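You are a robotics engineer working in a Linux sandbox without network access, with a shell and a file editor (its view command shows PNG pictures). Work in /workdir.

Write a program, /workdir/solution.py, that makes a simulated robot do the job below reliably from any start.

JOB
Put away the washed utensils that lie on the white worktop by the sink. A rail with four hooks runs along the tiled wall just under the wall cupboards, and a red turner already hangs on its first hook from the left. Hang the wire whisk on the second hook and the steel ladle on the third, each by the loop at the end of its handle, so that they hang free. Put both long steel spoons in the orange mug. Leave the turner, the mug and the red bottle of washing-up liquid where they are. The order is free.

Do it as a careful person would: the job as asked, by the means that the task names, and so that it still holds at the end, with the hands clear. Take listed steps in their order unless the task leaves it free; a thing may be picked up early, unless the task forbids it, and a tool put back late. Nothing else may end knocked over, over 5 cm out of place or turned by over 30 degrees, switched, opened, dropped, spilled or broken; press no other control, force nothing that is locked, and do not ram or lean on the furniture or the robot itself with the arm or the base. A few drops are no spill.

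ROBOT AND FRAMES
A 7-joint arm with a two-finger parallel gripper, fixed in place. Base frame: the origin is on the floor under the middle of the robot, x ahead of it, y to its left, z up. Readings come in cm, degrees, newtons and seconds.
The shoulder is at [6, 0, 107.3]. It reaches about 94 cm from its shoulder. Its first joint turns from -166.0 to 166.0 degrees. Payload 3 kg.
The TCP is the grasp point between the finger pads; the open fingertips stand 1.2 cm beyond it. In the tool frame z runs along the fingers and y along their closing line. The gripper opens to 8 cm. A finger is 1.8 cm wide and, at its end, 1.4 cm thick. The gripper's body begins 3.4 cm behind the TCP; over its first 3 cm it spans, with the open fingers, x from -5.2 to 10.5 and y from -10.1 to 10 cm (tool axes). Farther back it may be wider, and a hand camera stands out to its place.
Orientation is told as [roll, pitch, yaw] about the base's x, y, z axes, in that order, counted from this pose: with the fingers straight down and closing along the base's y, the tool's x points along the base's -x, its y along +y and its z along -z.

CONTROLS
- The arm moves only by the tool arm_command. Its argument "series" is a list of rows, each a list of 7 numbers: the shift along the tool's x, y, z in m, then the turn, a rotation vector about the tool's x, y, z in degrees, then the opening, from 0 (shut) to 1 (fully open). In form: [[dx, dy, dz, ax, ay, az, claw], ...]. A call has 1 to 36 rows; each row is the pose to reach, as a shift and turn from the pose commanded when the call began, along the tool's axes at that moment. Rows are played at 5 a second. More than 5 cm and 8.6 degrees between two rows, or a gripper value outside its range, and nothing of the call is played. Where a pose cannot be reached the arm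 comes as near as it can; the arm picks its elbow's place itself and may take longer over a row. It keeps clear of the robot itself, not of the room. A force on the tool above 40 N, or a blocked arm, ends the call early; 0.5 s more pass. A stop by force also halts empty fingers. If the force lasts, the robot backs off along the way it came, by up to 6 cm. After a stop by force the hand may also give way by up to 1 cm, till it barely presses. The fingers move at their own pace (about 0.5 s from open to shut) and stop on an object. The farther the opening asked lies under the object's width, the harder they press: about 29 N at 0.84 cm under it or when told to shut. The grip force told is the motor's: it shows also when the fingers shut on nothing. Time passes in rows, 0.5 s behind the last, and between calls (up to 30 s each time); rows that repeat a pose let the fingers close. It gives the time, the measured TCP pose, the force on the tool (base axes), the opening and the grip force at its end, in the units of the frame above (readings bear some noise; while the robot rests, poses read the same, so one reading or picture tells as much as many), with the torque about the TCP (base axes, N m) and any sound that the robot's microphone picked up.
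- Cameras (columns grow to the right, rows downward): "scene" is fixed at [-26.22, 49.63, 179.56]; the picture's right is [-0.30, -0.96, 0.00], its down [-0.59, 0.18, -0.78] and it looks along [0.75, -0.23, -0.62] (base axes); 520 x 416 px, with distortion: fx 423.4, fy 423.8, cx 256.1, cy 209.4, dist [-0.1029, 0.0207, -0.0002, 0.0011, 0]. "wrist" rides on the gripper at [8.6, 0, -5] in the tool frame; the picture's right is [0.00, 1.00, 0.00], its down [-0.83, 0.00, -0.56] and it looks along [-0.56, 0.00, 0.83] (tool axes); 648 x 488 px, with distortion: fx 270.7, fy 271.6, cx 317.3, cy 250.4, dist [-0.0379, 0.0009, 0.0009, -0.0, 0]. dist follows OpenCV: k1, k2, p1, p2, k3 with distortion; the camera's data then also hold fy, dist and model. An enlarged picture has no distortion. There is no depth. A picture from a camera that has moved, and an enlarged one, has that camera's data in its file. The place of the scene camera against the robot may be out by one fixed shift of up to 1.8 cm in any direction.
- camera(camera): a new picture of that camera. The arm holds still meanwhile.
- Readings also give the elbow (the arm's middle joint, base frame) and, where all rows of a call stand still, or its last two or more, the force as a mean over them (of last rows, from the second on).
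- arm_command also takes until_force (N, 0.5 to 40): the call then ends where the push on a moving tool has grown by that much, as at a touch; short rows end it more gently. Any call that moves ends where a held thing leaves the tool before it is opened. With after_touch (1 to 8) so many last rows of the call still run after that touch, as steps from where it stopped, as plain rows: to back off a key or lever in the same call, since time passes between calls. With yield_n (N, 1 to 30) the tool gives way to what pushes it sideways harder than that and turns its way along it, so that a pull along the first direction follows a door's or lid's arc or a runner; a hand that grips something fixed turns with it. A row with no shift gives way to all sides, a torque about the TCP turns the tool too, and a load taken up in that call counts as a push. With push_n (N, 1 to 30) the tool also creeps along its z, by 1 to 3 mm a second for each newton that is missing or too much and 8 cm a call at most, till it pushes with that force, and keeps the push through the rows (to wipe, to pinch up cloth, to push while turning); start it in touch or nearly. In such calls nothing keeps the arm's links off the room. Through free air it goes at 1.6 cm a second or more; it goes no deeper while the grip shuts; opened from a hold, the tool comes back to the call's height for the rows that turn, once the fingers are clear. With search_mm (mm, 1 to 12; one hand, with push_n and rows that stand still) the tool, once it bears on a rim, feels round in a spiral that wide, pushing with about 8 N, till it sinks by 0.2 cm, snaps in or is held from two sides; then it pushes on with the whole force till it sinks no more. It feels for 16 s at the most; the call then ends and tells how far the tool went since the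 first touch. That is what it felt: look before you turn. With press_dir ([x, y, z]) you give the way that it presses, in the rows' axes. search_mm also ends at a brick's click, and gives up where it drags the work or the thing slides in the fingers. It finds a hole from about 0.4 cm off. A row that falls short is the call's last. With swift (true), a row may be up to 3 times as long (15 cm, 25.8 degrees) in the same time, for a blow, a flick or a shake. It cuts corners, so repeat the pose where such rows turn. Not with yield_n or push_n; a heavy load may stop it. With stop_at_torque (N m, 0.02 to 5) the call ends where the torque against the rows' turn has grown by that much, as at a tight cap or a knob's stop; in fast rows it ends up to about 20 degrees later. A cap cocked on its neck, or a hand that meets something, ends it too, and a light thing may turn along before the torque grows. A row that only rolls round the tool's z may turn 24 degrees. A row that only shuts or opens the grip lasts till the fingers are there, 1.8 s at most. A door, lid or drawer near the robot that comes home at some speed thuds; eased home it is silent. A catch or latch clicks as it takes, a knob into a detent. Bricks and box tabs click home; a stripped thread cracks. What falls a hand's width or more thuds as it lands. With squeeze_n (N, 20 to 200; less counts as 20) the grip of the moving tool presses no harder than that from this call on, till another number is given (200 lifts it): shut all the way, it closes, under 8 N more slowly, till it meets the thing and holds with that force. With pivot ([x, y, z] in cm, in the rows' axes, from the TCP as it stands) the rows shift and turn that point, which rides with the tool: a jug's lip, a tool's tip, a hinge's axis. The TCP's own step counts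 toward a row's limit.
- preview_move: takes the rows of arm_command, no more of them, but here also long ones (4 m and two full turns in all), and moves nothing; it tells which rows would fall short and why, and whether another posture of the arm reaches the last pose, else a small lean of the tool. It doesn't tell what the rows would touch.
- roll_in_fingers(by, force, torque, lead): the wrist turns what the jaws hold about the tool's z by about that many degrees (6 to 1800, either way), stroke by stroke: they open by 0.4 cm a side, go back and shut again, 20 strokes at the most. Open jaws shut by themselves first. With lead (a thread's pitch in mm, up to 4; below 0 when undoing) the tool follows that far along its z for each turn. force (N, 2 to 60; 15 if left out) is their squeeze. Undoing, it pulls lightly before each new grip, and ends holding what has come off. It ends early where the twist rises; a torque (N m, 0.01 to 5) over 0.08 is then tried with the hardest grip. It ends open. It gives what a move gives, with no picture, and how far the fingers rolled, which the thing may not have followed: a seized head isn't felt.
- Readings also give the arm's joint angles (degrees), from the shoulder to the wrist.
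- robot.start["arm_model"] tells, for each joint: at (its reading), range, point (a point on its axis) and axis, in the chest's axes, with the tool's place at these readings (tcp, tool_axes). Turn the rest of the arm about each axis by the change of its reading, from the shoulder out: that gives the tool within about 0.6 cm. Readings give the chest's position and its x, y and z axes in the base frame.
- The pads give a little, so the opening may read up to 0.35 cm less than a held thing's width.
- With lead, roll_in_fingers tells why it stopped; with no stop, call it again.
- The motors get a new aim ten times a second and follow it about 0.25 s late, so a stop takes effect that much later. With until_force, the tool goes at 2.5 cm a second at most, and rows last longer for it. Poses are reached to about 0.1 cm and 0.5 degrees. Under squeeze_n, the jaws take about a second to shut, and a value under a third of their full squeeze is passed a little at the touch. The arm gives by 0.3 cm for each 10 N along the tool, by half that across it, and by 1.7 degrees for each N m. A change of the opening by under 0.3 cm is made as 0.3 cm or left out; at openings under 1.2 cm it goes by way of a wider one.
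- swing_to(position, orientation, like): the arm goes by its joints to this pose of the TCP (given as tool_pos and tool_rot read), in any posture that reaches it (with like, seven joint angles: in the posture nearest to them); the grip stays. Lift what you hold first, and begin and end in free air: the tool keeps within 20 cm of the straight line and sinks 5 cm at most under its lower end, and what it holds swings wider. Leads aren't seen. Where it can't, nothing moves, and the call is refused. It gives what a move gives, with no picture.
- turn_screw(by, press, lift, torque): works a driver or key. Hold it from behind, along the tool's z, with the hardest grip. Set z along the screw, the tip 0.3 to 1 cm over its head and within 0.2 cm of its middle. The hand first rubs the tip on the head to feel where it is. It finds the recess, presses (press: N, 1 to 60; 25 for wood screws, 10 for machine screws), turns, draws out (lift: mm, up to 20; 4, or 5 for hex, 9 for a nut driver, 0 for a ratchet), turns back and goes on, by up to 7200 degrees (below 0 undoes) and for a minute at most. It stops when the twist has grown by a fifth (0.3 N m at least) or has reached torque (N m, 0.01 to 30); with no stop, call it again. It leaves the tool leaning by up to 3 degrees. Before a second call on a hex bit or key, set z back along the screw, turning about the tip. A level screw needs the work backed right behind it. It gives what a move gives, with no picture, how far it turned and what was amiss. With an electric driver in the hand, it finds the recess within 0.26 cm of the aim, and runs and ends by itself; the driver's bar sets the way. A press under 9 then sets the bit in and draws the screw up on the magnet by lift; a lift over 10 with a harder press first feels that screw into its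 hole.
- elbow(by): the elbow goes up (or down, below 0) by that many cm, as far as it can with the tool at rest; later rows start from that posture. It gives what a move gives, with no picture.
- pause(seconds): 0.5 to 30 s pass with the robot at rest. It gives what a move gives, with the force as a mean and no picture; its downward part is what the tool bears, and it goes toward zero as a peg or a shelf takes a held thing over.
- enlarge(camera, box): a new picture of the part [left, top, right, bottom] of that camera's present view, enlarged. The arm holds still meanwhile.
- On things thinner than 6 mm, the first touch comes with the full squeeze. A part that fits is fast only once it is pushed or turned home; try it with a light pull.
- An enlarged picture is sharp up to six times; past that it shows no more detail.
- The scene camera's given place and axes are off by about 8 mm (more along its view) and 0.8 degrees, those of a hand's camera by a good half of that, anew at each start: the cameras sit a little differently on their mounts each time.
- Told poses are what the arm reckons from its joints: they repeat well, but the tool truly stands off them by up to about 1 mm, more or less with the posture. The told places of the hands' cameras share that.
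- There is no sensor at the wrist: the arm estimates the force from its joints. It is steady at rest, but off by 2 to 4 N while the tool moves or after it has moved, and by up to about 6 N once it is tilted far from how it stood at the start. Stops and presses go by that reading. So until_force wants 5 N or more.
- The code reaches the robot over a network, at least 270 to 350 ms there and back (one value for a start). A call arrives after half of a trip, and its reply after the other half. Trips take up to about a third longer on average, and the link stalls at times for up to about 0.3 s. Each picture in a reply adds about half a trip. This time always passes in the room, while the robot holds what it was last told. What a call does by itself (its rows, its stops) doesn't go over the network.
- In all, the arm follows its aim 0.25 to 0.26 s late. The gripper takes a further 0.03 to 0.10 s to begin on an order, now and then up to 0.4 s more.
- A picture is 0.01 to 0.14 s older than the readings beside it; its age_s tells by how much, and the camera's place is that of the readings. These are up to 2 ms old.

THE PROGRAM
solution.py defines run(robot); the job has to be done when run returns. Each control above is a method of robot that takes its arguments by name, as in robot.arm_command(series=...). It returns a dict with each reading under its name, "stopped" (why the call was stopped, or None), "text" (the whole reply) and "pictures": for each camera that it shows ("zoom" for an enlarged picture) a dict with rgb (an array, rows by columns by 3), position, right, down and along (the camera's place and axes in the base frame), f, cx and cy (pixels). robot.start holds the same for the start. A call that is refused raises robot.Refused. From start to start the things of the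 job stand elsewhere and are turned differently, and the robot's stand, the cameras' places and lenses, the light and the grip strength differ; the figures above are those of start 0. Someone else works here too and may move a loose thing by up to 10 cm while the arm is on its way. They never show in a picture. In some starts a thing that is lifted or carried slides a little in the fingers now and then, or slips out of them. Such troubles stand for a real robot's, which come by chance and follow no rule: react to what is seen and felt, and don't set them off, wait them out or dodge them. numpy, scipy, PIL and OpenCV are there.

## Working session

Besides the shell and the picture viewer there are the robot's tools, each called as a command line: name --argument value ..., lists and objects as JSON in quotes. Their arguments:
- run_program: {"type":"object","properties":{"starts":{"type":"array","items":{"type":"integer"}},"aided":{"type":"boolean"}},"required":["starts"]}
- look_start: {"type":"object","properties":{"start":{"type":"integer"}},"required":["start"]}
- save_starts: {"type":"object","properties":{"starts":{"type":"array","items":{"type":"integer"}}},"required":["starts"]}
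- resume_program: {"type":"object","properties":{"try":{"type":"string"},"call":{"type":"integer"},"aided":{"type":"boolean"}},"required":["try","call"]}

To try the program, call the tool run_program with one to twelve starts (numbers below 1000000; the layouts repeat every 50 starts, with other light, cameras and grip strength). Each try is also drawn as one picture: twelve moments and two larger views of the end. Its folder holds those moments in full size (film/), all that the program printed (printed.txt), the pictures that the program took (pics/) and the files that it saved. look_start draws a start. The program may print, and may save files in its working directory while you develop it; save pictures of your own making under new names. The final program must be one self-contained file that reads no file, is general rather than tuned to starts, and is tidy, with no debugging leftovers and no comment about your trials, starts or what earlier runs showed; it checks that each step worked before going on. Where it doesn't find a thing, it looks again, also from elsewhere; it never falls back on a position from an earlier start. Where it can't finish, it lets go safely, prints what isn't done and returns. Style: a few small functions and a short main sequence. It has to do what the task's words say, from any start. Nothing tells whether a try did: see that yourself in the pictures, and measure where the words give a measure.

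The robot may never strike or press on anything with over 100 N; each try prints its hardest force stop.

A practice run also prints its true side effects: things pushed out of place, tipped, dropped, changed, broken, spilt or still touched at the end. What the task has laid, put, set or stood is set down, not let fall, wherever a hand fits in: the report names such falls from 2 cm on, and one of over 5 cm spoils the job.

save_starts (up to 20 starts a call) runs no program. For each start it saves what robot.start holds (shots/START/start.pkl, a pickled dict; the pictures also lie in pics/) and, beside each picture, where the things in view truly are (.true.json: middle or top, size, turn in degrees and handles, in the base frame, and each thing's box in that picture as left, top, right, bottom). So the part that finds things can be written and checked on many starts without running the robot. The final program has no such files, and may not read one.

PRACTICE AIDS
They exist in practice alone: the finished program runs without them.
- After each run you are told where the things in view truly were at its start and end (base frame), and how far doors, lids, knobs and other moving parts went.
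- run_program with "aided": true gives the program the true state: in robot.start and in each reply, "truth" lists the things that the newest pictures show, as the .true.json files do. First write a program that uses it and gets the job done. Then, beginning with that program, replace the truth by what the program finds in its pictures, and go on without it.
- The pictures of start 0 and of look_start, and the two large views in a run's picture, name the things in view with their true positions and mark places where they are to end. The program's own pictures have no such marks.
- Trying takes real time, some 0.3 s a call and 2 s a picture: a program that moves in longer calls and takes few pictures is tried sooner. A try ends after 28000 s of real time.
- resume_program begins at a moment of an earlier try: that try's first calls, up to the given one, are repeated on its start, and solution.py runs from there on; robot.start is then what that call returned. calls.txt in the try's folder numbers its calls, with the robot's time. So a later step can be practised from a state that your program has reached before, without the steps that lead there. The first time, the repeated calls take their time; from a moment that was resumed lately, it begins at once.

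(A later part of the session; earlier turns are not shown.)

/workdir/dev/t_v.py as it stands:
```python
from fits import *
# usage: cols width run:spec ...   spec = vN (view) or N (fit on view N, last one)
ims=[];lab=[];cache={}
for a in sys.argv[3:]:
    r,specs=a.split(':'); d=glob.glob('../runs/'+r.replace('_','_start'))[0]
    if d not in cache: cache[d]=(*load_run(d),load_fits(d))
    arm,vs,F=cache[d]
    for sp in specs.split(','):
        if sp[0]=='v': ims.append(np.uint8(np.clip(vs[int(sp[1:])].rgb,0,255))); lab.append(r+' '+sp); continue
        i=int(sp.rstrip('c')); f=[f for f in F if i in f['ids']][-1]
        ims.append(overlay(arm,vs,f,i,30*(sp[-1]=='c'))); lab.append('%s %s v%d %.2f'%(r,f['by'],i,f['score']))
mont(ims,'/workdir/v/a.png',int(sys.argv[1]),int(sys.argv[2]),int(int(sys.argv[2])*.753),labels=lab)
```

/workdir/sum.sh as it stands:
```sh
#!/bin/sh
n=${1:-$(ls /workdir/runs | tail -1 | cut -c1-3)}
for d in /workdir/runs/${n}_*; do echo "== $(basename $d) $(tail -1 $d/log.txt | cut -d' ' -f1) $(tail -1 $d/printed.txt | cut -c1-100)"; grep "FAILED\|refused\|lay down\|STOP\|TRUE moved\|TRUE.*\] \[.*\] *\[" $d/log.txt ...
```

run_program --starts '[157,158,160,161,162,163,164,165,166,167,169,171]' --aided true

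```text
start 157: the program ran to its end; ended at 1134 s after 576 calls; force stops 0; side effects: none; picture: runs/054_start157/film.png
truly, at the start (base frame, cm): long spoon middle [47.6, 14.7, 91.2], turned 107.0 degrees; mug middle [72.7, -6.7, 95.6], turned 109.0 degrees; whisk middle [43.8, 49.6, 93.7], turned 52.0 degrees; second utensil rail hook top [54.1, 75.3, 142.5], turned -45.0 degrees; ladle middle [45.3, 32.5, 95.4], turned -135.0 degrees; third utensil rail hook top [61.2, 68.2, 142.5], turned -45.0 degrees; long spoon middle [61.8, 24.1, 91.2], turned -138.0 degrees
truly, at the end (base frame, cm): long spoon middle [70.0, -8.5, 100.0], turned 79.0 degrees; mug middle [72.6, -6.9, 95.6], turned 103.0 degrees; whisk middle [52.9, 75.1, 128.3], turned -37.0 degrees; second utensil rail hook top [54.1, 75.3, 142.5], turned -45.0 degrees; ladle middle [62.8, 67.5, 127.5], turned 113.0 degrees; third utensil rail hook top [61.2, 68.2, 142.5], turned -45.0 degrees; long spoon middle [70.4, -8.4, 100.4], turned 39.0 degrees; purifier temperature dial middle [80.5, -3.6, 122.5], turned to -0.0 degrees (shut 0.0, open 120.0); purifier full cup key middle [86.7, -8.7, 122.0], slid to -0.0 (shut 0.0, open 0.2); hot water unlock key middle [86.7, -8.7, 119.0], slid to -0.0 (shut 0.0, open 0.2); purifier half cup key middle [86.7, -8.7, 125.0], slid to -0.0 (shut 0.0, open 0.2); food waste dryer stop key middle [78.0, 16.5, 98.0], slid to -0.0 (shut 0.0, open 0.2); food waste dryer start key middle [74.5, 20.0, 98.0], slid to -0.0 (shut 0.0, open 0.2); waste dryer lid middle [84.0, 26.0, 113.8], turned to -0.0 degrees (shut 0.0, open 95.0); food waste dryer middle [84.1, 26.2, 101.0], turned -45.0 degrees
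truly, parts that move: tap spout turns from 0 (shut) to 60 (open) degrees: 0 at the start, 0 to 0 on the way, 0 at the end; waste dryer lid turns from 0 (shut) to 95 (open) degrees: -0 at the start, -0 to -0 on the way, -0 at the end; food waste dryer start key slides from 0 (shut) to 2 (open) mm: -0 at the start, -0 to -0 on the way, -0 at the end; purifier temperature dial turns from 0 (shut) to 120 (open) degrees: -0 at the start, -0 to -0 on the way, -0 at the end; purifier half cup key slides from 0 (shut) to 2 (open) mm: -0 at the start, -0 to -0 on the way, -0 at the end; purifier full cup key slides from 0 (shut) to 2 (open) mm: -0 at the start, -0 to -0 on the way, -0 at the end; hot water unlock key slides from 0 (shut) to 2 (open) mm: -0 at the start, -0 to -0 on the way, -0 at the end; food waste dryer stop key slides from 0 (shut) to 2 (open) mm: -0 at the start, -0 to -0 on the way, -0 at the end
Trouble: the arm stopped: stopped in row 4: the held thing left the tool; the commanded pose is now the measured one
Trouble: the arm stopped: stopped in row 3: the held thing left the tool; the commanded pose is now the measured one
Trouble: the first spoon is not in the mug
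Not put away: first spoon

start 158: the program ran to its end; ended at 669 s after 346 calls; force stops 0; side effects: none; picture: runs/054_start158/film.png
truly, at the start (base frame, cm): long spoon middle [45.0, -28.9, 91.2], turned 180.0 degrees; mug middle [45.3, -51.6, 95.6], turned 112.0 degrees; whisk middle [52.9, 2.0, 93.7], turned 178.0 degrees; second utensil rail hook top [86.5, 15.0, 142.5], turned -90.0 degrees; ladle middle [50.0, -9.0, 95.4], turned 180.0 degrees; third utensil rail hook top [86.5, 5.0, 142.5], turned -90.0 degrees; long spoon middle [59.6, -26.6, 91.2], turned 91.0 degrees
truly, at the end (base frame, cm): long spoon middle [43.3, -55.6, 100.1], turned -44.0 degrees; mug middle [45.3, -51.6, 95.6], turned 112.0 degrees; whisk middle [85.4, 15.7, 128.3], turned -84.0 degrees; second utensil rail hook top [86.5, 15.0, 142.5], turned -90.0 degrees; ladle middle [87.2, 3.3, 127.5], turned 68.0 degrees; third utensil rail hook top [86.5, 5.0, 142.5], turned -90.0 degrees; long spoon middle [43.1, -54.4, 99.8], turned -50.0 degrees; food waste dryer stop key middle [61.8, -43.5, 98.0], slid to -0.0 (shut 0.0, open 0.2); food waste dryer start key middle [61.8, -38.5, 98.0], slid to -0.0 (shut 0.0, open 0.2); waste dryer lid middle [72.8, -41.0, 113.8], turned to -0.0 degrees (shut 0.0, open 95.0); food waste dryer middle [73.0, -41.0, 101.0], turned -90.0 degrees
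truly, parts that move: tap spout turns from 0 (shut) to 60 (open) degrees: 0 at the start, 0 to 0 on the way, 0 at the end; waste dryer lid turns from 0 (shut) to 95 (open) degrees: -0 at the start, -0 to -0 on the way, -0 at the end; food waste dryer start key slides from 0 (shut) to 2 (open) mm: -0 at the start, -0 to -0 on the way, -0 at the end; purifier temperature dial turns from 0 (shut) to 120 (open) degrees: -0 at the start, -0 to -0 on the way, -0 at the end; food waste dryer stop key slides from 0 (shut) to 2 (open) mm: -0 at the start, -0 to -0 on the way, -0 at the end; purifier half cup key slides from 0 (shut) to 2 (open) mm: -0 at the start, -0 to -0 on the way, -0 at the end; purifier full cup key slides from 0 (shut) to 2 (open) mm: -0 at the start, -0 to -0 on the way, -0 at the end; hot water unlock key slides from 0 (shut) to 2 (open) mm: -0 at the start, -0 to -0 on the way, -0 at the end
Trouble: the arm stopped: the held thing left the tool; the commanded pose is now the measured one
All is put away.

start 160: the program ran to its end; ended at 724 s after 380 calls; force stops 0; side effects: none; picture: runs/054_start160/film.png
truly, at the start (base frame, cm): long spoon middle [20.5, 27.0, 91.2], turned 30.0 degrees; mug middle [36.1, 14.2, 95.6], turned -147.0 degrees; whisk middle [9.2, 54.4, 93.7], turned -135.0 degrees; second utensil rail hook top [25.8, 89.4, 142.5], turned -45.0 degrees; ladle middle [17.0, 46.7, 95.4], turned -135.0 degrees; third utensil rail hook top [32.9, 82.4, 142.5], turned -45.0 degrees; long spoon middle [39.0, 31.1, 91.2], turned -123.0 degrees; fourth kitchen wall cupboard cupboard door middle [34.1, 43.9, 188.1], turned to 0.0 degrees (shut 0.0, open 94.0)
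truly, at the end (base frame, cm): long spoon middle [39.4, 13.5, 101.1], turned 47.0 degrees; mug middle [36.1, 14.2, 95.6], turned -147.0 degrees; whisk middle [24.6, 89.2, 128.3], turned -37.0 degrees; second utensil rail hook top [25.8, 89.4, 142.5], turned -45.0 degrees; ladle middle [34.4, 81.4, 127.5], turned 117.0 degrees; third utensil rail hook top [32.9, 82.4, 142.5], turned -45.0 degrees; long spoon middle [40.0, 12.9, 99.8], turned 46.0 degrees; food waste dryer start key middle [46.2, 34.2, 98.0], slid to -0.0 (shut 0.0, open 0.2); food waste dryer stop key middle [49.7, 30.7, 98.0], slid to -0.0 (shut 0.0, open 0.2); waste dryer lid middle [55.7, 40.1, 113.8], turned to -0.0 degrees (shut 0.0, open 95.0); food waste dryer middle [55.9, 40.3, 101.0], turned -45.0 degrees
truly, parts that move: fourth kitchen wall cupboard cupboard door turns from 0 (shut) to 94 (open) degrees: 0 at the start, 0 to 0 on the way, 0 at the end; purifier temperature dial turns from 0 (shut) to 120 (open) degrees: -0 at the start, -0 to -0 on the way, -0 at the end; purifier half cup key slides from 0 (shut) to 2 (open) mm: -0 at the start, -0 to -0 on the way, -0 at the end; purifier full cup key slides from 0 (shut) to 2 (open) mm: -0 at the start, -0 to -0 on the way, -0 at the end; hot water unlock key slides from 0 (shut) to 2 (open) mm: -0 at the start, -0 to -0 on the way, -0 at the end; food waste dryer stop key slides from 0 (shut) to 2 (open) mm: -0 at the start, -0 to -0 on the way, -0 at the end; food waste dryer start key slides from 0 (shut) to 2 (open) mm: -0 at the start, -0 to -0 on the way, -0 at the end; waste dryer lid turns from 0 (shut) to 95 (open) degrees: -0 at the start, -0 to -0 on the way, -0 at the end
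Trouble: the whisk is no longer where it was seen
All is put away.

start 161: the program ran to its end; ended at 1194 s after 626 calls; force stops 0; side effects: none; picture: runs/054_start161/film.png
truly, at the start (base frame, cm): long spoon middle [70.8, 7.2, 91.2], turned 148.0 degrees; mug middle [73.6, -9.9, 95.6], turned 170.0 degrees; whisk middle [41.0, 36.8, 93.7], turned -135.0 degrees; ladle middle [47.0, 30.3, 95.4], turned -133.0 degrees; long spoon middle [56.9, 16.7, 91.2], turned -135.0 degrees
truly, at the end (base frame, cm): long spoon middle [73.5, -12.9, 99.7], turned -34.0 degrees; mug middle [73.6, -10.0, 95.6], turned 170.0 degrees; whisk middle [56.4, 71.5, 128.3], turned -39.0 degrees; ladle middle [66.3, 63.9, 127.5], turned 112.0 degrees; long spoon middle [74.2, -13.7, 100.2], turned -22.0 degrees; purifier temperature dial middle [84.1, -7.1, 122.5], turned to -0.0 degrees (shut 0.0, open 120.0); purifier full cup key middle [90.3, -12.3, 122.0], slid to -0.0 (shut 0.0, open 0.2); hot water unlock key middle [90.3, -12.3, 119.0], slid to -0.0 (shut 0.0, open 0.2); purifier half cup key middle [90.3, -12.3, 125.0], slid to -0.0 (shut 0.0, open 0.2); food waste dryer stop key middle [81.6, 13.0, 98.0], slid to -0.0 (shut 0.0, open 0.2); food waste dryer start key middle [78.0, 16.5, 98.0], slid to -0.0 (shut 0.0, open 0.2); waste dryer lid middle [87.5, 22.5, 113.8], turned to -0.0 degrees (shut 0.0, open 95.0)
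truly, parts that move: tap spout turns from 0 (shut) to 60 (open) degrees: 0 at the start, 0 to 0 on the way, 0 at the end; waste dryer lid turns from 0 (shut) to 95 (open) degrees: -0 at the start, -0 to -0 on the way, -0 at the end; food waste dryer start key slides from 0 (shut) to 2 (open) mm: -0 at the start, -0 to -0 on the way, -0 at the end; purifier temperature dial turns from 0 (shut) to 120 (open) degrees: -0 at the start, -0 to -0 on the way, -0 at the end; purifier half cup key slides from 0 (shut) to 2 (open) mm: -0 at the start, -0 to -0 on the way, -0 at the end; purifier full cup key slides from 0 (shut) to 2 (open) mm: -0 at the start, -0 to -0 on the way, -0 at the end; hot water unlock key slides from 0 (shut) to 2 (open) mm: -0 at the start, -0 to -0 on the way, -0 at the end; food waste dryer stop key slides from 0 (shut) to 2 (open) mm: -0 at the start, -0 to -0 on the way, -0 at the end
Trouble: the arm stopped: stopped in row 3: the held thing left the tool; the commanded pose is now the measured one
Trouble: the arm stopped: stopped in row 3: the held thing left the tool; the commanded pose is now the measured one
Trouble: the arm stopped: stopped in row 3: the held thing left the tool; the commanded pose is now the measured one
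Trouble: the arm stopped: the held thing left the tool; the commanded pose is now the measured one
All is put away.

start 162: the program ran to its end; ended at 1130 s after 573 calls; force stops 0; side effects: none; picture: runs/054_start162/film.png
truly, at the start (base frame, cm): long spoon middle [55.7, 14.8, 91.2], turned -134.0 degrees; mug middle [66.5, 17.9, 95.6], turned -48.0 degrees; whisk middle [38.8, 44.6, 93.7], turned 50.0 degrees; second utensil rail hook top [54.1, 75.3, 142.5], turned -45.0 degrees; ladle middle [45.3, 32.5, 95.4], turned -135.0 degrees; third utensil rail hook top [61.2, 68.2, 142.5], turned -45.0 degrees; long spoon middle [53.4, 20.2, 91.2], turned -135.0 degrees
truly, at the end (base frame, cm): long spoon middle [66.2, 16.3, 100.0], turned 53.0 degrees; mug middle [66.5, 17.9, 95.6], turned -48.0 degrees; whisk middle [52.8, 75.0, 128.3], turned -40.0 degrees; second utensil rail hook top [54.1, 75.3, 142.5], turned -45.0 degrees; ladle middle [62.6, 67.2, 127.5], turned 121.0 degrees; third utensil rail hook top [61.2, 68.2, 142.5], turned -45.0 degrees; long spoon middle [67.8, 17.0, 100.0], turned 56.0 degrees; waste dryer lid middle [84.0, 26.0, 113.8], turned to -0.0 degrees (shut 0.0, open 95.0); food waste dryer start key middle [74.5, 20.1, 98.0], slid to -0.0 (shut 0.0, open 0.2); food waste dryer stop key middle [78.0, 16.5, 98.0], slid to -0.0 (shut 0.0, open 0.2); food waste dryer middle [84.1, 26.2, 101.0], turned -45.0 degrees; washing-up liquid middle [78.5, 46.0, 102.2], turned -45.0 degrees
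truly, parts that move: waste dryer lid turns from 0 (shut) to 95 (open) degrees: -0 at the start, -0 to -0 on the way, -0 at the end; food waste dryer start key slides from 0 (shut) to 2 (open) mm: -0 at the start, -0 to -0 on the way, -0 at the end; purifier temperature dial turns from 0 (shut) to 120 (open) degrees: -0 at the start, -0 to -0 on the way, -0 at the end; food waste dryer stop key slides from 0 (shut) to 2 (open) mm: -0 at the start, -0 to -0 on the way, -0 at the end; purifier full cup key slides from 0 (shut) to 2 (open) mm: -0 at the start, -0 to -0 on the way, -0 at the end; hot water unlock key slides from 0 (shut) to 2 (open) mm: -0 at the start, -0 to -0 on the way, -0 at the end; tap spout turns from 0 (shut) to 60 (open) degrees: 0 at the start, 0 to 0 on the way, 0 at the end; tap lever turns from 0 (shut) to 40 (open) degrees: -0 at the start, -0 to -0 on the way, -0 at the end
Trouble: the arm stopped: stopped in row 5: the held thing left the tool; the commanded pose is now the measured one
Trouble: the arm stopped: stopped in row 4: the held thing left the tool; the commanded pose is now the measured one
Trouble: the arm stopped: short of its aim
All is put away.

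start 163: the program ran to its end; ended at 600 s after 294 calls; force stops 0; side effects: none; picture: runs/054_start163/film.png
truly, at the start (base frame, cm): long spoon middle [61.4, -0.1, 91.2], turned 135.0 degrees; mug middle [65.9, -12.5, 95.6], turned -128.0 degrees; whisk middle [37.5, 33.2, 93.7], turned -135.0 degrees; second utensil rail hook top [54.1, 68.2, 142.5], turned -45.0 degrees; ladle middle [45.3, 25.5, 95.4], turned -135.0 degrees; third utensil rail hook top [61.2, 61.2, 142.5], turned -45.0 degrees; long spoon middle [57.9, 6.3, 91.2], turned 132.0 degrees
truly, at the end (base frame, cm): long spoon middle [67.9, -14.3, 100.0], turned 24.0 degrees; mug middle [65.9, -12.5, 95.6], turned -127.0 degrees; whisk middle [52.9, 68.0, 128.3], turned -41.0 degrees; second utensil rail hook top [54.1, 68.2, 142.5], turned -45.0 degrees; ladle middle [62.7, 60.1, 127.5], turned 119.0 degrees; third utensil rail hook top [61.2, 61.2, 142.5], turned -45.0 degrees; long spoon middle [66.6, -14.2, 99.9], turned 23.0 degrees; purifier temperature dial middle [80.5, -10.7, 122.5], turned to -0.0 degrees (shut 0.0, open 120.0); purifier full cup key middle [86.7, -15.8, 122.0], slid to -0.0 (shut 0.0, open 0.2); hot water unlock key middle [86.7, -15.8, 119.0], slid to -0.0 (shut 0.0, open 0.2); purifier half cup key middle [86.7, -15.8, 125.0], slid to -0.0 (shut 0.0, open 0.2); food waste dryer stop key middle [78.0, 9.4, 98.0], slid to -0.0 (shut 0.0, open 0.2); food waste dryer start key middle [74.5, 13.0, 98.0], slid to -0.0 (shut 0.0, open 0.2); waste dryer lid middle [84.0, 18.9, 113.8], turned to -0.0 degrees (shut 0.0, open 95.0); food waste dryer middle [84.1, 19.1, 101.0], turned -45.0 degrees
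truly, parts that move: tap spout turns from 0 (shut) to 60 (open) degrees: 0 at the start, 0 to 0 on the way, 0 at the end; food waste dryer start key slides from 0 (shut) to 2 (open) mm: -0 at the start, -0 to -0 on the way, -0 at the end; waste dryer lid turns from 0 (shut) to 95 (open) degrees: -0 at the start, -0 to -0 on the way, -0 at the end; purifier temperature dial turns from 0 (shut) to 120 (open) degrees: -0 at the start, -0 to -0 on the way, -0 at the end; food waste dryer stop key slides from 0 (shut) to 2 (open) mm: -0 at the start, -0 to -0 on the way, -0 at the end; purifier half cup key slides from 0 (shut) to 2 (open) mm: -0 at the start, -0 to -0 on the way, -0 at the end; purifier full cup key slides from 0 (shut) to 2 (open) mm: -0 at the start, -0 to -0 on the way, -0 at the end; hot water unlock key slides from 0 (shut) to 2 (open) mm: -0 at the start, -0 to -0 on the way, -0 at the end
All is put away.

start 164: the program ran to its end; ended at 1351 s after 680 calls; force stops 0; side effects: none; picture: runs/054_start164/film.png
truly, at the start (base frame, cm): long spoon middle [46.1, 21.5, 91.2], turned -135.0 degrees; mug middle [54.8, -5.7, 95.6], turned -161.0 degrees; whisk middle [24.4, 52.7, 93.7], turned -137.0 degrees; ladle middle [24.0, 39.6, 95.4], turned -135.0 degrees; long spoon middle [30.8, 13.0, 91.2], turned -116.0 degrees
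truly, at the end (base frame, cm): long spoon middle [57.2, -8.5, 100.0], turned 11.0 degrees; mug middle [54.8, -5.7, 95.6], turned -161.0 degrees; whisk middle [31.7, 82.1, 128.3], turned -38.0 degrees; ladle middle [41.5, 74.3, 127.5], turned 119.0 degrees; long spoon middle [56.8, -8.0, 100.0], turned 17.0 degrees; purifier temperature dial middle [59.3, 3.5, 122.5], turned to -0.0 degrees (shut 0.0, open 120.0); purifier full cup key middle [65.5, -1.7, 122.0], slid to -0.0 (shut 0.0, open 0.2); hot water unlock key middle [65.5, -1.7, 119.0], slid to -0.0 (shut 0.0, open 0.2); purifier half cup key middle [65.5, -1.7, 125.0], slid to -0.0 (shut 0.0, open 0.2); food waste dryer stop key middle [56.8, 23.6, 98.0], slid to -0.0 (shut 0.0, open 0.2); food waste dryer start key middle [53.3, 27.1, 98.0], slid to -0.0 (shut 0.0, open 0.2); waste dryer lid middle [62.8, 33.1, 113.8], turned to -0.0 degrees (shut 0.0, open 95.0)
truly, parts that move: waste dryer lid turns from 0 (shut) to 95 (open) degrees: -0 at the start, -0 to -0 on the way, -0 at the end; tap spout turns from 0 (shut) to 60 (open) degrees: 0 at the start, 0 to 0 on the way, 0 at the end; food waste dryer start key slides from 0 (shut) to 2 (open) mm: -0 at the start, -0 to -0 on the way, -0 at the end; purifier temperature dial turns from 0 (shut) to 120 (open) degrees: -0 at the start, -0 to -0 on the way, -0 at the end; food waste dryer stop key slides from 0 (shut) to 2 (open) mm: -0 at the start, -0 to -0 on the way, -0 at the end; purifier half cup key slides from 0 (shut) to 2 (open) mm: -0 at the start, -0 to -0 on the way, -0 at the end; purifier full cup key slides from 0 (shut) to 2 (open) mm: -0 at the start, -0 to -0 on the way, -0 at the end; hot water unlock key slides from 0 (shut) to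 2 (open) mm: -0 at the start, -0 to -0 on the way, -0 at the end
Trouble: the arm stopped: stopped in row 4: the held thing left the tool; the commanded pose is now the measured one
Trouble: the arm stopped: stopped in row 4: the held thing left the tool; the commanded pose is now the measured one
Trouble: the ladle has shifted in the fingers
Trouble: the arm stopped: stopped in row 4: the held thing left the tool; the commanded pose is now the measured one
All is put away.

start 165: the program ran to its end; ended at 1435 s after 739 calls; force stops 1, the hardest at 40 N; side effects: none; picture: runs/054_start165/film.png
truly, at the start (base frame, cm): long spoon middle [68.2, 16.8, 91.2], turned -151.0 degrees; mug middle [71.9, -9.1, 95.6], turned -45.0 degrees; whisk middle [38.2, 46.7, 93.7], turned 47.0 degrees; ladle middle [48.7, 37.7, 95.4], turned -131.0 degrees; long spoon middle [48.9, 10.3, 91.2], turned 176.0 degrees
truly, at the end (base frame, cm): long spoon middle [71.3, -10.5, 100.0], turned 25.0 degrees; mug middle [71.9, -9.1, 95.6], turned -45.0 degrees; whisk middle [52.9, 75.1, 128.3], turned -41.0 degrees; ladle middle [62.7, 67.2, 127.5], turned 119.0 degrees; long spoon middle [72.1, -11.0, 100.1], turned 25.0 degrees; purifier temperature dial middle [80.5, -3.6, 122.5], turned to -0.0 degrees (shut 0.0, open 120.0); purifier full cup key middle [86.7, -8.7, 122.0], slid to -0.0 (shut 0.0, open 0.2); hot water unlock key middle [86.7, -8.7, 119.0], slid to -0.0 (shut 0.0, open 0.2); purifier half cup key middle [86.7, -8.7, 125.0], slid to -0.0 (shut 0.0, open 0.2); food waste dryer stop key middle [78.0, 16.5, 98.0], slid to -0.0 (shut 0.0, open 0.2); food waste dryer start key middle [74.5, 20.0, 98.0], slid to -0.0 (shut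 0.0, open 0.2); waste dryer lid middle [84.0, 26.0, 113.8], turned to -0.0 degrees (shut 0.0, open 95.0); food waste dryer middle [84.1, 26.2, 101.0], turned -45.0 degrees
truly, parts that move: purifier temperature dial turns from 0 (shut) to 120 (open) degrees: -0 at the start, -0 to -0 on the way, -0 at the end; waste dryer lid turns from 0 (shut) to 95 (open) degrees: -0 at the start, -0 to -0 on the way, -0 at the end; tap spout turns from 0 (shut) to 60 (open) degrees: 0 at the start, 0 to 0 on the way, 0 at the end; food waste dryer start key slides from 0 (shut) to 2 (open) mm: -0 at the start, -0 to -0 on the way, -0 at the end; food waste dryer stop key slides from 0 (shut) to 2 (open) mm: -0 at the start, -0 to -0 on the way, -0 at the end; purifier half cup key slides from 0 (shut) to 2 (open) mm: -0 at the start, -0 to -0 on the way, -0 at the end; purifier full cup key slides from 0 (shut) to 2 (open) mm: -0 at the start, -0 to -0 on the way, -0 at the end; hot water unlock key slides from 0 (shut) to 2 (open) mm: -0 at the start, -0 to -0 on the way, -0 at the end
Trouble: the whisk's loop would not go over its hook
Trouble: the arm stopped: the held thing left the tool; the commanded pose is now the measured one
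Trouble: the ladle is no longer where it was seen
Trouble: the arm stopped: stopped in row 1: the held thing left the tool; the commanded pose is now the measured one
All is put away.

start 166: the program ran to its end; ended at 570 s after 307 calls; force stops 0; side effects: none; picture: runs/054_start166/film.png
truly, at the start (base frame, cm): long spoon middle [48.6, 14.8, 91.2], turned -134.0 degrees; mug middle [59.7, -8.7, 95.6], turned -113.0 degrees; whisk middle [30.4, 40.3, 93.7], turned -135.0 degrees; ladle middle [38.2, 32.5, 95.4], turned -135.0 degrees; long spoon middle [46.3, 20.2, 91.2], turned -135.0 degrees
truly, at the end (base frame, cm): long spoon middle [62.5, -9.0, 100.0], turned 49.0 degrees; mug middle [59.7, -8.7, 95.6], turned -113.0 degrees; whisk middle [45.8, 75.0, 128.3], turned -40.0 degrees; ladle middle [55.6, 67.2, 127.5], turned 119.0 degrees; long spoon middle [62.4, -9.8, 100.1], turned 44.0 degrees; food waste dryer stop key middle [71.0, 16.5, 98.0], slid to -0.0 (shut 0.0, open 0.2); food waste dryer start key middle [67.4, 20.0, 98.0], slid to -0.0 (shut 0.0, open 0.2); waste dryer lid middle [76.9, 26.0, 113.8], turned to -0.0 degrees (shut 0.0, open 95.0); food waste dryer middle [77.1, 26.2, 101.0], turned -45.0 degrees
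truly, parts that move: purifier temperature dial turns from 0 (shut) to 120 (open) degrees: -0 at the start, -0 to -0 on the way, -0 at the end; purifier half cup key slides from 0 (shut) to 2 (open) mm: -0 at the start, -0 to -0 on the way, -0 at the end; purifier full cup key slides from 0 (shut) to 2 (open) mm: -0 at the start, -0 to -0 on the way, -0 at the end; food waste dryer start key slides from 0 (shut) to 2 (open) mm: -0 at the start, -0 to -0 on the way, -0 at the end; food waste dryer stop key slides from 0 (shut) to 2 (open) mm: -0 at the start, -0 to -0 on the way, -0 at the end; waste dryer lid turns from 0 (shut) to 95 (open) degrees: -0 at the start, -0 to -0 on the way, -0 at the end; tap spout turns from 0 (shut) to 60 (open) degrees: 0 at the start, 0 to 0 on the way, 0 at the end; hot water unlock key slides from 0 (shut) to 2 (open) mm: -0 at the start, -0 to -0 on the way, -0 at the end
All is put away.

start 167: the program ran to its end; ended at 777 s after 413 calls; force stops 0; side effects: none; picture: runs/054_start167/film.png
truly, at the start (base frame, cm): long spoon middle [55.8, 7.8, 91.2], turned -135.0 degrees; mug middle [71.7, -6.5, 95.6], turned 106.0 degrees; whisk middle [45.3, 43.6, 93.7], turned -124.0 degrees; ladle middle [45.3, 25.5, 95.4], turned -135.0 degrees; long spoon middle [48.8, 5.9, 91.2], turned 39.0 degrees
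truly, at the end (base frame, cm): long spoon middle [74.4, -10.8, 100.0], turned 56.0 degrees; mug middle [71.7, -6.5, 95.6], turned 106.0 degrees; whisk middle [52.9, 67.9, 128.3], turned -40.0 degrees; ladle middle [62.8, 60.4, 127.5], turned 113.0 degrees; long spoon middle [73.3, -11.3, 100.0], turned 57.0 degrees; purifier temperature dial middle [80.5, -10.7, 122.5], turned to -0.0 degrees (shut 0.0, open 120.0); hot water unlock key middle [86.7, -15.8, 119.0], slid to -0.0 (shut 0.0, open 0.2); purifier full cup key middle [86.7, -15.8, 122.0], slid to -0.0 (shut 0.0, open 0.2); purifier half cup key middle [86.7, -15.8, 125.0], slid to -0.0 (shut 0.0, open 0.2); food waste dryer stop key middle [78.0, 9.4, 98.0], slid to -0.0 (shut 0.0, open 0.2); food waste dryer start key middle [74.5, 13.0, 98.0], slid to -0.0 (shut 0.0, open 0.2); waste dryer lid middle [84.0, 18.9, 113.8], turned to -0.0 degrees (shut 0.0, open 95.0); food waste dryer middle [84.1, 19.1, 101.0], turned -45.0 degrees
truly, parts that move: waste dryer lid turns from 0 (shut) to 95 (open) degrees: -0 at the start, -0 to -0 on the way, -0 at the end; food waste dryer start key slides from 0 (shut) to 2 (open) mm: -0 at the start, -0 to -0 on the way, -0 at the end; purifier temperature dial turns from 0 (shut) to 120 (open) degrees: -0 at the start, -0 to -0 on the way, -0 at the end; purifier half cup key slides from 0 (shut) to 2 (open) mm: -0 at the start, -0 to -0 on the way, -0 at the end; purifier full cup key slides from 0 (shut) to 2 (open) mm: -0 at the start, -0 to -0 on the way, -0 at the end; hot water unlock key slides from 0 (shut) to 2 (open) mm: -0 at the start, -0 to -0 on the way, -0 at the end; food waste dryer stop key slides from 0 (shut) to 2 (open) mm: -0 at the start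, -0 to -0 on the way, -0 at the end; tap spout turns from 0 (shut) to 60 (open) degrees: 0 at the start, 0 to 0 on the way, 0 at the end
Trouble: the ladle is no longer where it was seen
Trouble: the second spoon is no longer where it was seen
All is put away.

start 169: the program ran to its end; ended at 964 s after 498 calls; force stops 1, the hardest at 40 N; side effects: none; picture: runs/054_start169/film.png
truly, at the start (base frame, cm): long spoon middle [48.6, -3.5, 91.2], turned -132.0 degrees; mug middle [67.0, -17.3, 95.6], turned 118.0 degrees; whisk middle [40.6, 32.5, 93.7], turned -132.0 degrees; second utensil rail hook top [54.1, 61.2, 142.5], turned -45.0 degrees; ladle middle [45.3, 18.4, 95.4], turned -135.0 degrees; third utensil rail hook top [61.2, 54.1, 142.5], turned -45.0 degrees; long spoon middle [53.3, 6.1, 91.2], turned -135.0 degrees
truly, at the end (base frame, cm): long spoon middle [70.1, -20.6, 100.3], turned 43.0 degrees; mug middle [67.0, -17.3, 95.6], turned 118.0 degrees; whisk middle [52.9, 60.9, 128.3], turned -39.0 degrees; second utensil rail hook top [54.1, 61.2, 142.5], turned -45.0 degrees; ladle middle [62.9, 53.3, 127.5], turned 111.0 degrees; third utensil rail hook top [61.2, 54.1, 142.5], turned -45.0 degrees; long spoon middle [70.4, -21.4, 100.1], turned 42.0 degrees; purifier temperature dial middle [80.5, -17.7, 122.5], turned to -0.0 degrees (shut 0.0, open 120.0); purifier full cup key middle [86.7, -22.9, 122.0], slid to -0.0 (shut 0.0, open 0.2); hot water unlock key middle [86.7, -22.9, 119.0], slid to -0.0 (shut 0.0, open 0.2); purifier half cup key middle [86.7, -22.9, 125.0], slid to -0.0 (shut 0.0, open 0.2); waste dryer lid middle [84.0, 11.9, 113.8], turned to -0.0 degrees (shut 0.0, open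 95.0)
truly, parts that move: waste dryer lid turns from 0 (shut) to 95 (open) degrees: -0 at the start, -0 to -0 on the way, -0 at the end; food waste dryer start key slides from 0 (shut) to 2 (open) mm: -0 at the start, -0 to -0 on the way, -0 at the end; purifier temperature dial turns from 0 (shut) to 120 (open) degrees: -0 at the start, -0 to -0 on the way, -0 at the end; food waste dryer stop key slides from 0 (shut) to 2 (open) mm: -0 at the start, -0 to -0 on the way, -0 at the end; purifier half cup key slides from 0 (shut) to 2 (open) mm: -0 at the start, -0 to -0 on the way, -0 at the end; purifier full cup key slides from 0 (shut) to 2 (open) mm: -0 at the start, -0 to -0 on the way, -0 at the end; hot water unlock key slides from 0 (shut) to 2 (open) mm: -0 at the start, -0 to -0 on the way, -0 at the end; tap spout turns from 0 (shut) to 60 (open) degrees: 0 at the start, 0 to 0 on the way, 0 at the end
Trouble: the arm can't get there
Not put away: first spoon

start 171: the program ran to its end; ended at 602 s after 302 calls; force stops 0; side effects: none; picture: runs/054_start171/film.png
truly, at the start (base frame, cm): long spoon middle [61.6, 3.5, 91.2], turned -53.0 degrees; mug middle [66.2, -11.9, 95.6], turned 74.0 degrees; whisk middle [37.5, 33.2, 93.7], turned -135.0 degrees; second utensil rail hook top [54.1, 68.2, 142.5], turned -45.0 degrees; ladle middle [45.3, 25.5, 95.4], turned -135.0 degrees; third utensil rail hook top [61.2, 61.2, 142.5], turned -45.0 degrees; long spoon middle [65.4, 29.7, 91.2], turned 138.0 degrees
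truly, at the end (base frame, cm): long spoon middle [66.5, -16.8, 99.8], turned 17.0 degrees; mug middle [66.2, -11.9, 95.6], turned 74.0 degrees; whisk middle [52.9, 68.0, 128.3], turned -39.0 degrees; second utensil rail hook top [54.1, 68.2, 142.5], turned -45.0 degrees; ladle middle [62.7, 60.1, 127.5], turned 119.0 degrees; third utensil rail hook top [61.2, 61.2, 142.5], turned -45.0 degrees; long spoon middle [66.5, -16.6, 100.8], turned 17.0 degrees; purifier temperature dial middle [80.5, -10.7, 122.5], turned to -0.0 degrees (shut 0.0, open 120.0); purifier full cup key middle [86.7, -15.8, 122.0], slid to -0.0 (shut 0.0, open 0.2); hot water unlock key middle [86.7, -15.8, 119.0], slid to -0.0 (shut 0.0, open 0.2); purifier half cup key middle [86.7, -15.8, 125.0], slid to -0.0 (shut 0.0, open 0.2); food waste dryer stop key middle [78.0, 9.4, 98.0], slid to -0.0 (shut 0.0, open 0.2); food waste dryer start key middle [74.5, 13.0, 98.0], slid to -0.0 (shut 0.0, open 0.2); waste dryer lid middle [84.0, 18.9, 113.8], turned to -0.0 degrees (shut 0.0, open 95.0); food waste dryer middle [84.1, 19.1, 101.0], turned -45.0 degrees
truly, parts that move: waste dryer lid turns from 0 (shut) to 95 (open) degrees: -0 at the start, -0 to -0 on the way, -0 at the end; food waste dryer start key slides from 0 (shut) to 2 (open) mm: -0 at the start, -0 to -0 on the way, -0 at the end; purifier temperature dial turns from 0 (shut) to 120 (open) degrees: -0 at the start, -0 to -0 on the way, -0 at the end; purifier half cup key slides from 0 (shut) to 2 (open) mm: -0 at the start, -0 to -0 on the way, -0 at the end; purifier full cup key slides from 0 (shut) to 2 (open) mm: -0 at the start, -0 to -0 on the way, -0 at the end; hot water unlock key slides from 0 (shut) to 2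 (open) mm: -0 at the start, -0 to -0 on the way, -0 at the end; food waste dryer stop key slides from 0 (shut) to 2 (open) mm: -0 at the start, -0 to -0 on the way, -0 at the end; tap spout turns from 0 (shut) to 60 (open) degrees: 0 at the start, 0 to 0 on the way, 0 at the end
All is put away.
```

```bash
cd /workdir; ./sum.sh 054 | cut -c1-170; grep -v "TRUE in hand" runs/054_start157/log.txt | tail -60 | cut -c1-180
```

```text
== 054_start157 [1133/2238] Not put away: first spoon
[257/533] STOP pick stopped in row 4: the held thing left the tool; the commanded pose is now the measured one [-0.1, -0.7, -2.3] [  20.4  -11.5   18.6  141.3    5.2   47
[257/533] FAILED the arm stopped: stopped in row 4: the held thing left the tool; the commanded pose is now the measured one
[506/1012] STOP pick stopped in row 3: the held thing left the tool; the commanded pose is now the measured one [1.3, -0.3, -1.0] [ 43.2  17.1 -14.5 117.2  -1.4  45.   78
[506/1012] FAILED the arm stopped: stopped in row 3: the held thing left the tool; the commanded pose is now the measured one
[633/1249] FAILED the first spoon is not in the mug
== 054_start158 [668/1440] All is put away.
[486/1060] STOP stand_in_mug the held thing left the tool; the commanded pose is now the measured one [0.4, 0.5, -0.2] [ -40.3    2.6   25.   112.2   -6.6   66.2 -176.3]
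[486/1060] FAILED the arm stopped: the held thing left the tool; the commanded pose is now the measured one
== 054_start160 [724/1609] All is put away.
[179/470] FAILED the whisk is no longer where it was seen
== 054_start161 [1193/2428] All is put away.
[269/644] STOP pick stopped in row 3: the held thing left the tool; the commanded pose is now the measured one [-0.3, -0.3, -1.6] [  27.9   -3.2    7.1  144.2    1.3   36
[269/644] FAILED the arm stopped: stopped in row 3: the held thing left the tool; the commanded pose is now the measured one
[414/908] STOP pick stopped in row 3: the held thing left the tool; the commanded pose is now the measured one [-1.3, 0.7, -2.1] [  32.4   -8.1    2.1  140.5    1.1   45.
[414/908] FAILED the arm stopped: stopped in row 3: the held thing left the tool; the commanded pose is now the measured one
[550/1148] STOP pick stopped in row 3: the held thing left the tool; the commanded pose is now the measured one [-0.5, 0.1, -2.0] [  20.6   -1.2   13.6  141.7    0.9   37
[550/1148] FAILED the arm stopped: stopped in row 3: the held thing left the tool; the commanded pose is now the measured one
[895/1877] STOP come_to_hook the held thing left the tool; the commanded pose is now the measured one [-0.3, -1.7, 0.2] [  23.7   -2.6   -0.8  118.4   27.8   77.3 -100. ]
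[895/1877] FAILED the arm stopped: the held thing left the tool; the commanded pose is now the measured one
== 054_start162 [1129/2323] All is put away.
[139/321] STOP pick stopped in row 5: the held thing left the tool; the commanded pose is now the measured one [-0.6, -0.4, -1.7] [ 61.5   8.2  -4.  110.8 -10.4  84.8  13
[139/321] FAILED the arm stopped: stopped in row 5: the held thing left the tool; the commanded pose is now the measured one
[275/569] STOP pick stopped in row 4: the held thing left the tool; the commanded pose is now the measured one [-0.5, -0.9, -2.1] [ 37.8  10.3  19.8 112.3 -14.6  82.4  15
[275/569] FAILED the arm stopped: stopped in row 4: the held thing left the tool; the commanded pose is now the measured one
[587/1193] FAILED the arm stopped: short of its aim
[588/1196] lay down ladle 1 [ -1.75 -16.    92.6    0.    -5.3    0.  ]
== 054_start163 [599/1291] All is put away.
== 054_start164 [1350/2689] All is put away.
[159/401] STOP pick stopped in row 4: the held thing left the tool; the commanded pose is now the measured one [0.1, 0.2, -1.9] [  42.1    7.3   25.9  124.7    8.    30. 
[159/401] FAILED the arm stopped: stopped in row 4: the held thing left the tool; the commanded pose is now the measured one
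[410/871] STOP pick stopped in row 4: the held thing left the tool; the commanded pose is now the measured one [1.7, -1.1, -0.3] [  56.6  -26.1   12.1  155.8    5.8   47.
[410/871] FAILED the arm stopped: stopped in row 4: the held thing left the tool; the commanded pose is now the measured one
[595/1228] FAILED the ladle has shifted in the fingers
[598/1233] lay down ladle 1 [ -1.79 -21.    92.6    0.    -5.3    0.  ]
[622/1312] STOP lay_down the held thing left the tool; the commanded pose is now the measured one [-0.2, 0.6, -0.4] [ 46.7  -8.7  -1.4 117.6  49.9  84.7 -37.3]
[622/1313] lay down ladle 0 [-19.34 -26.    92.6    0.    -5.3    0.  ]
[856/1744] STOP pick stopped in row 4: the held thing left the tool; the commanded pose is now the measured one [-0.1, 0.0, 0.5] [ 46.5 -12.5  23.9 139.8   5.4  54.  -16.
[856/1744] FAILED the arm stopped: stopped in row 4: the held thing left the tool; the commanded pose is now the measured one
== 054_start165 [1434/2923] All is put away.
[246/598] FAILED the whisk's loop would not go over its hook
[247/609] lay down whisk 1 [-25.03 -29.03  91.98  -7.3    1.53  45.15]
[614/1367] STOP come_to_hook the held thing left the tool; the commanded pose is now the measured one [0.3, 1.6, 0.7] [  29.    -0.8   -2.4  116.6   29.2   76.6 -100.9]
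[614/1367] FAILED the arm stopped: the held thing left the tool; the commanded pose is now the measured one
[798/1728] FAILED the ladle is no longer where it was seen
[1121/2352] STOP pick stopped in row 1: the held thing left the tool; the commanded pose is now the measured one [-0.5, 0.4, -1.1] [-52.5 -10.3  74.2 142.4   7.2  42.9 10
[1121/2352] FAILED the arm stopped: stopped in row 1: the held thing left the tool; the commanded pose is now the measured one
[1202/2487] STOP close_on stopped in row 1: the force on the tool passed its limit at 40 N (the readings are from af [1.2, 1.0, 0.3] [-67.9 -18.3  90.6 142.4  20.5  41.6 
== 054_start166 [569/1263] All is put away.
== 054_start167 [776/1624] All is put away.
[259/617] FAILED the ladle is no longer where it was seen
[581/1229] FAILED the second spoon is no longer where it was seen
== 054_start169 [963/2078] Not put away: first spoon
[360/846] STOP close_on stopped in row 1: the force on the tool passed its limit at 40 N (the readings are from af [-1.3, -0.4, -0.4] [ 42.5  -4.1 -29.6 148.6 -11.9  32.9
[541/1224] FAILED the arm can't get there
== 054_start171 [602/1331] All is put away.
[596/1168] mug plan (210, 24, 60) 13 [  31.73  -10.02  -25.15  123.22  -40.95   47.85 -109.51]
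[603/1184] held first spoon 0.79 [-0.07  0.12 -0.   -0.    0.    0.8 ] 0.75 50
[603/1189] close mug 0.89 [ 0.2  -0.08  0.    0.    0.   -2.5 ] 0.00 51
[614/1208] lowered 0 -0.01 [-1.4, -8.3, -0.4] None 0.75
[630/1242] stands 0.32 166.12 [ 0.3  -0.12 -0.03  0.    1.4  -6.04] 52
[633/1249] stands 0.44 176.17 [-0.23 -0.33 -0.18  0.    3.36 -4.01] 53
[633/1249] FAILED the first spoon is not in the mug
[644/1266] hangs whisk 0.76 54
[652/1281] hangs ladle 0.78 55
[678/1337] spot mug 0.71 [-45.54 -72.76] 66.40
[678/1343] spot second spoon 0.88 [-29.96 -31.3 ] 87.45
[678/1348] spot first spoon 0.37 [  5.93 -35.78] -88.63
[704/1387] stands 0.22 175.80 [-0.56  0.01  0.47  0.   -0.29 -2.21] 61
[708/1394] stands 0.41 174.40 [ 0.27 -0.2  -0.36  0.    0.72 -4.97] 62
[729/1429] close second spoon 0.83 [-0.27 -0.48 -0.01  0.02 -0.   -0.84] 0.00 63
[729/1429] end -0.28 1.00
[734/1438] close second spoon 0.76 [-0.    0.08 -0.   -0.   -0.    0.22] 0.00 64
[734/1438] end -0.03 0.00
[738/1444] down [-0.03  0.01 -0.15 -0.01  0.1  -0.13] [0.1, -0.5, 1.4] None
[741/1450] grip 0.75 37.80
[745/1461] held second spoon 1.03 [ 0.01 -0.39  0.   -0.   -0.    0.26] 0.75 65
[745/1461] mug plan (285, 6, 0) 11 [  15.31  -14.35  -13.55  130.26  -34.98   37.78 -125.75]
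[764/1510] held second spoon 0.79 [ 0.18  0.35 -0.    0.    0.   -0.43] 0.75 66
[764/1515] close mug 0.89 [-0.27  0.18 -0.    0.    0.   -3.05] 0.00 67
[775/1538] lowered 0 1.15 [-2.4, -4.4, 2.7] stopped in row 28: the force on the tool changed by as much as was asked; the commanded pose now lies on the row's line, as far along as
[795/1578] stands 0.97 136.72 [ 0.04  0.23 -0.4   0.   -0.4   1.59] 68
[809/1602] hangs whisk 0.74 69
[817/1617] hangs ladle 0.79 70
[838/1662] spot mug 0.73 [-45.97 -73.03] 60.33
[838/1667] spot first spoon 0.15 [-56.01 -34.96] -83.50
[838/1671] spot first spoon 0.15 [-56.01 -34.97] -83.48
[838/1675] spot second spoon 0.15 [-56.01 -34.95] -83.49
[866/1719] stands 0.98 135.14 [ 0.1  -0.02 -0.24 -0.   -3.07  0.48] 75
[882/1747] hangs whisk 0.75 76
[890/1762] hangs ladle 0.81 77
[917/1816] spot mug 0.74 [-45.87 -72.9 ] 60.98
[917/1822] spot first spoon 0.35 [  5.95 -37.71] -88.57
[917/1827] spot first spoon 0.35 [  5.95 -35.23] -88.37
[917/1833] spot second spoon 0.35 [  5.94 -35.25] -88.47
[917/1838] again first spoon 0.35 [  5.95 -35.25] -88.47
[958/1902] close first spoon 0.40 [ 0.14  0.27  0.    0.01  0.   -0.36] 0.00 83
[967/1922] stands 0.86 136.39 [0.12 0.   0.03 0.   2.31 0.27] 84
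[982/1947] hangs whisk 0.79 85
[984/1953] hangs ladle 0.73 86
[1007/1997] spot mug 0.76 [-45.92 -72.91] 60.46
[1007/2001] spot first spoon 0.00 [-57.02 -13.82] 45.64
[1007/2006] spot first spoon 0.00 [-57.41 -14.24] 46.22
[1007/2010] spot second spoon 0.00 [-56.65 -14.47] 45.80
[1034/2057] stands 0.74 136.88 [-0.75  0.02 -0.2  -0.    0.08  1.53] 91
[1046/2079] hangs whisk 0.77 92
[1050/2085] hangs ladle 0.72 93
[1080/2142] spot mug 0.57 [-45.68 -72.79] 61.10
[1080/2147] spot first spoon 0.25 [  6.11 -23.23] 87.25
[1080/2152] spot first spoon 0.24 [-66.16 -95.37] -138.84
[1080/2157] spot second spoon 0.24 [-66.15 -95.36] -138.84
[1080/2162] again first spoon 0.24 [-66.14 -95.36] -138.85
[1116/2208] close first spoon 0.14 [ 1.42 -1.9   0.03  0.1  -0.   -4.99] 0.00 99
[1116/2208] again first spoon 0.23 [-27.82 -72.45] -4.30
[1125/2224] close first spoon 0.27 [-0.06  0.82 -0.   -0.06 -0.    2.86] 0.00 100
[1133/2238] stands 0.99 135.16 [ 0.04 -0.04 -0.47 -0.   -3.58  0.55] 101
```

```bash
cd /workdir; grep -v "TRUE in hand" runs/054_start169/log.txt | tail -60 | cut -c1-180
```

```text
[428/979] end 0.07 0.00
[432/984] down [ 0.    0.   -0.16 -0.02 -0.1  -0.2 ] [-1.6, -1.1, 7.9] None
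[434/989] grip 0.74 44.00
[438/999] held second spoon 0.91 [-0.06  0.06  0.    0.    0.    0.03] 0.74 37
[438/1001] mug plan (270, 24, 0) 0 [  12.28  -18.42  -16.65  132.61  -40.66   44.1  -115.02]
[451/1032] held second spoon 0.77 [-0.11  0.02  0.    0.    0.   -0.02] 0.74 38
[451/1035] close mug 1.18 [-0.01 -0.01 -0.    0.    0.   -1.01] 0.00 39
[462/1052] lowered 0 0.05 [-0.2, 0.0, 4.5] None 0.74
[473/1071] stands 0.69 -91.36 [-0.37  0.24  0.13  0.   -0.84  0.41] 40
[484/1087] hangs whisk 0.71 41
[488/1095] hangs ladle 0.68 42
[514/1160] spot mug 0.79 [-46.85 -66.55] 74.20
[514/1171] spot first spoon 0.58 [-44.91 -73.5 ] 103.05
[514/1180] spot second spoon 0.39 [  5.95 -35.26] -88.36
[541/1224] stands 0.94 -86.88 [-0.38  0.31  0.17  0.   -1.06  0.71] 48
[541/1224] FAILED the arm can't get there
[561/1259] hangs whisk 0.73 49
[564/1269] hangs ladle 0.63 50
[589/1321] spot mug 0.75 [-46.87 -66.23] 73.89
[589/1327] spot first spoon 0.35 [-47.37 -63.55] 102.85
[589/1331] spot first spoon 0.35 [-47.37 -63.54] 102.86
[589/1336] spot second spoon 0.35 [-47.37 -63.52] 102.80
[589/1339] again first spoon 0.35 [-47.37 -63.52] 102.83
[617/1382] close first spoon 0.34 [ -0.43  -0.1   -0.01   0.29  -0.   -13.96] 0.00 55
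[620/1387] stands 0.95 -86.19 [-0.58  0.13  0.33 -0.    1.11 -0.11] 56
[634/1411] hangs whisk 0.79 57
[638/1420] hangs ladle 0.73 58
[661/1473] spot mug 0.71 [-46.77 -66.52] 72.72
[661/1481] spot first spoon 0.36 [  5.96 -35.51] -87.39
[661/1487] spot first spoon 0.36 [  5.89 -35.94] -87.76
[661/1492] spot second spoon 0.37 [  5.91 -35.97] -87.68
[661/1497] again first spoon 0.37 [  5.92 -35.97] -87.59
[709/1573] close first spoon 0.42 [ 0.29  0.2   0.01  0.02  0.   -1.16] 0.00 64
[709/1573] again first spoon 0.34 [-40.51 -92.86] -77.14
[728/1610] close first spoon 0.15 [ 0.58 -1.24  0.01  0.05 -0.   -2.43] 0.00 65
[728/1610] again first spoon 0.27 [-56.33 -39.87] 91.12
[743/1638] close first spoon 0.61 [ 1.9  -0.06  0.04  0.01 -0.   -0.34] 0.00 66
[750/1650] stands 0.76 -91.58 [-0.29 -0.18  0.14 -0.    0.92 -2.34] 67
[768/1681] hangs whisk 0.76 68
[774/1691] hangs ladle 0.71 69
[798/1741] spot mug 0.76 [-46.86 -66.2 ] 73.82
[798/1746] spot first spoon 0.38 [-47.42 -63.27] 102.58
[798/1750] spot first spoon 0.38 [-47.41 -63.27] 102.59
[798/1755] spot second spoon 0.38 [-47.41 -63.27] 102.59
[798/1759] again first spoon 0.38 [-47.41 -63.27] 102.56
[826/1803] close first spoon 0.32 [ -0.74  -0.13  -0.02   0.26  -0.   -12.55] 0.00 74
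[830/1810] stands 0.86 -90.04 [-0.09 -0.04 -0.27  0.   -4.6  -0.02] 75
[848/1844] hangs whisk 0.74 76
[851/1853] hangs ladle 0.63 77
[875/1910] spot mug 0.76 [-46.81 -66.48] 74.38
[875/1915] spot first spoon 0.38 [  5.87 -35.57] -87.29
[875/1920] spot first spoon 0.37 [  5.86 -36.06] -87.45
[875/1925] spot second spoon 0.38 [  5.87 -35.57] -87.28
[875/1930] again first spoon 0.38 [  5.87 -35.57] -87.31
[925/2014] close first spoon 0.41 [ 1.09  0.04  0.02  0.03  0.   -1.57] 0.00 83
[925/2014] again first spoon 0.32 [-44.95 -73.17] 103.00
[954/2061] close first spoon 0.10 [-2.57  0.28 -0.05 -0.03 -0.    1.42] 0.00 84
[954/2061] again first spoon 0.27 [-56.43 -35.92] 91.35
[959/2071] close first spoon 0.49 [-1.15  0.47 -0.02  0.01 -0.   -0.64] 0.00 85
[963/2078] stands 0.91 -91.38 [-0.04 -0.01 -0.09 -0.    2.13  0.42] 86
```

```bash
cd /workdir/dev; ./py t_v.py 3 620 054_157:v52,v53,v61,v62,v68,v75; cp ../v/a.png ../v/a1.png; ./py t_v.py 3 620 054_169:v40,v43,v44,v45,v46,v48; grep "mug plan\|lowered\|stands" ../runs/054_start169/log.txt | head -8 | cut -c1-160; grep "TRUE in" ../runs/054_start157/log.txt | awk -F'[][/]' '$2>590 && $2<640' | cut -c1-160
```

```text
[202/529] lowered -0.10 [-1.59  0.02  1.03] [-1.9, -0.4, 4.8] None
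[319/770] lowered 0 [0.02 0.63 1.02] [-1.8, -1.4, 3.9] True expected 0.60
[365/860] mug plan (270, 24, 0) 0 [  18.91  -19.22  -22.88  132.4   -43.32   45.32 -113.61]
[396/932] lowered 0 0.01 [-1.4, 1.1, 3.4] None 0.74
[407/950] stands 1.15 -90.85 [-0.55 -0.02  0.24  0.    3.19 -0.49] 34
[438/1001] mug plan (270, 24, 0) 0 [  12.28  -18.42  -16.65  132.61  -40.66   44.1  -115.02]
[462/1052] lowered 0 0.05 [-0.2, 0.0, 4.5] None 0.74
[473/1071] stands 0.69 -91.36 [-0.37  0.24  0.13  0.   -0.84  0.41] 40
[594/1161]    TRUE in hand pick [-5.3   0.06  1.57] 
[602/1179]    TRUE in hand stand_in_mug [-5.18 -0.01  2.03] [ 0.12 -0.07  0.46]
[608/1196]    TRUE in hand stand_in_mug [-4.71  0.04  2.58] [0.47 0.06 0.55]
[616/1213]    TRUE in hand stand_in_mug [-4.61  0.38  2.7 ] [0.1  0.34 0.12]
```

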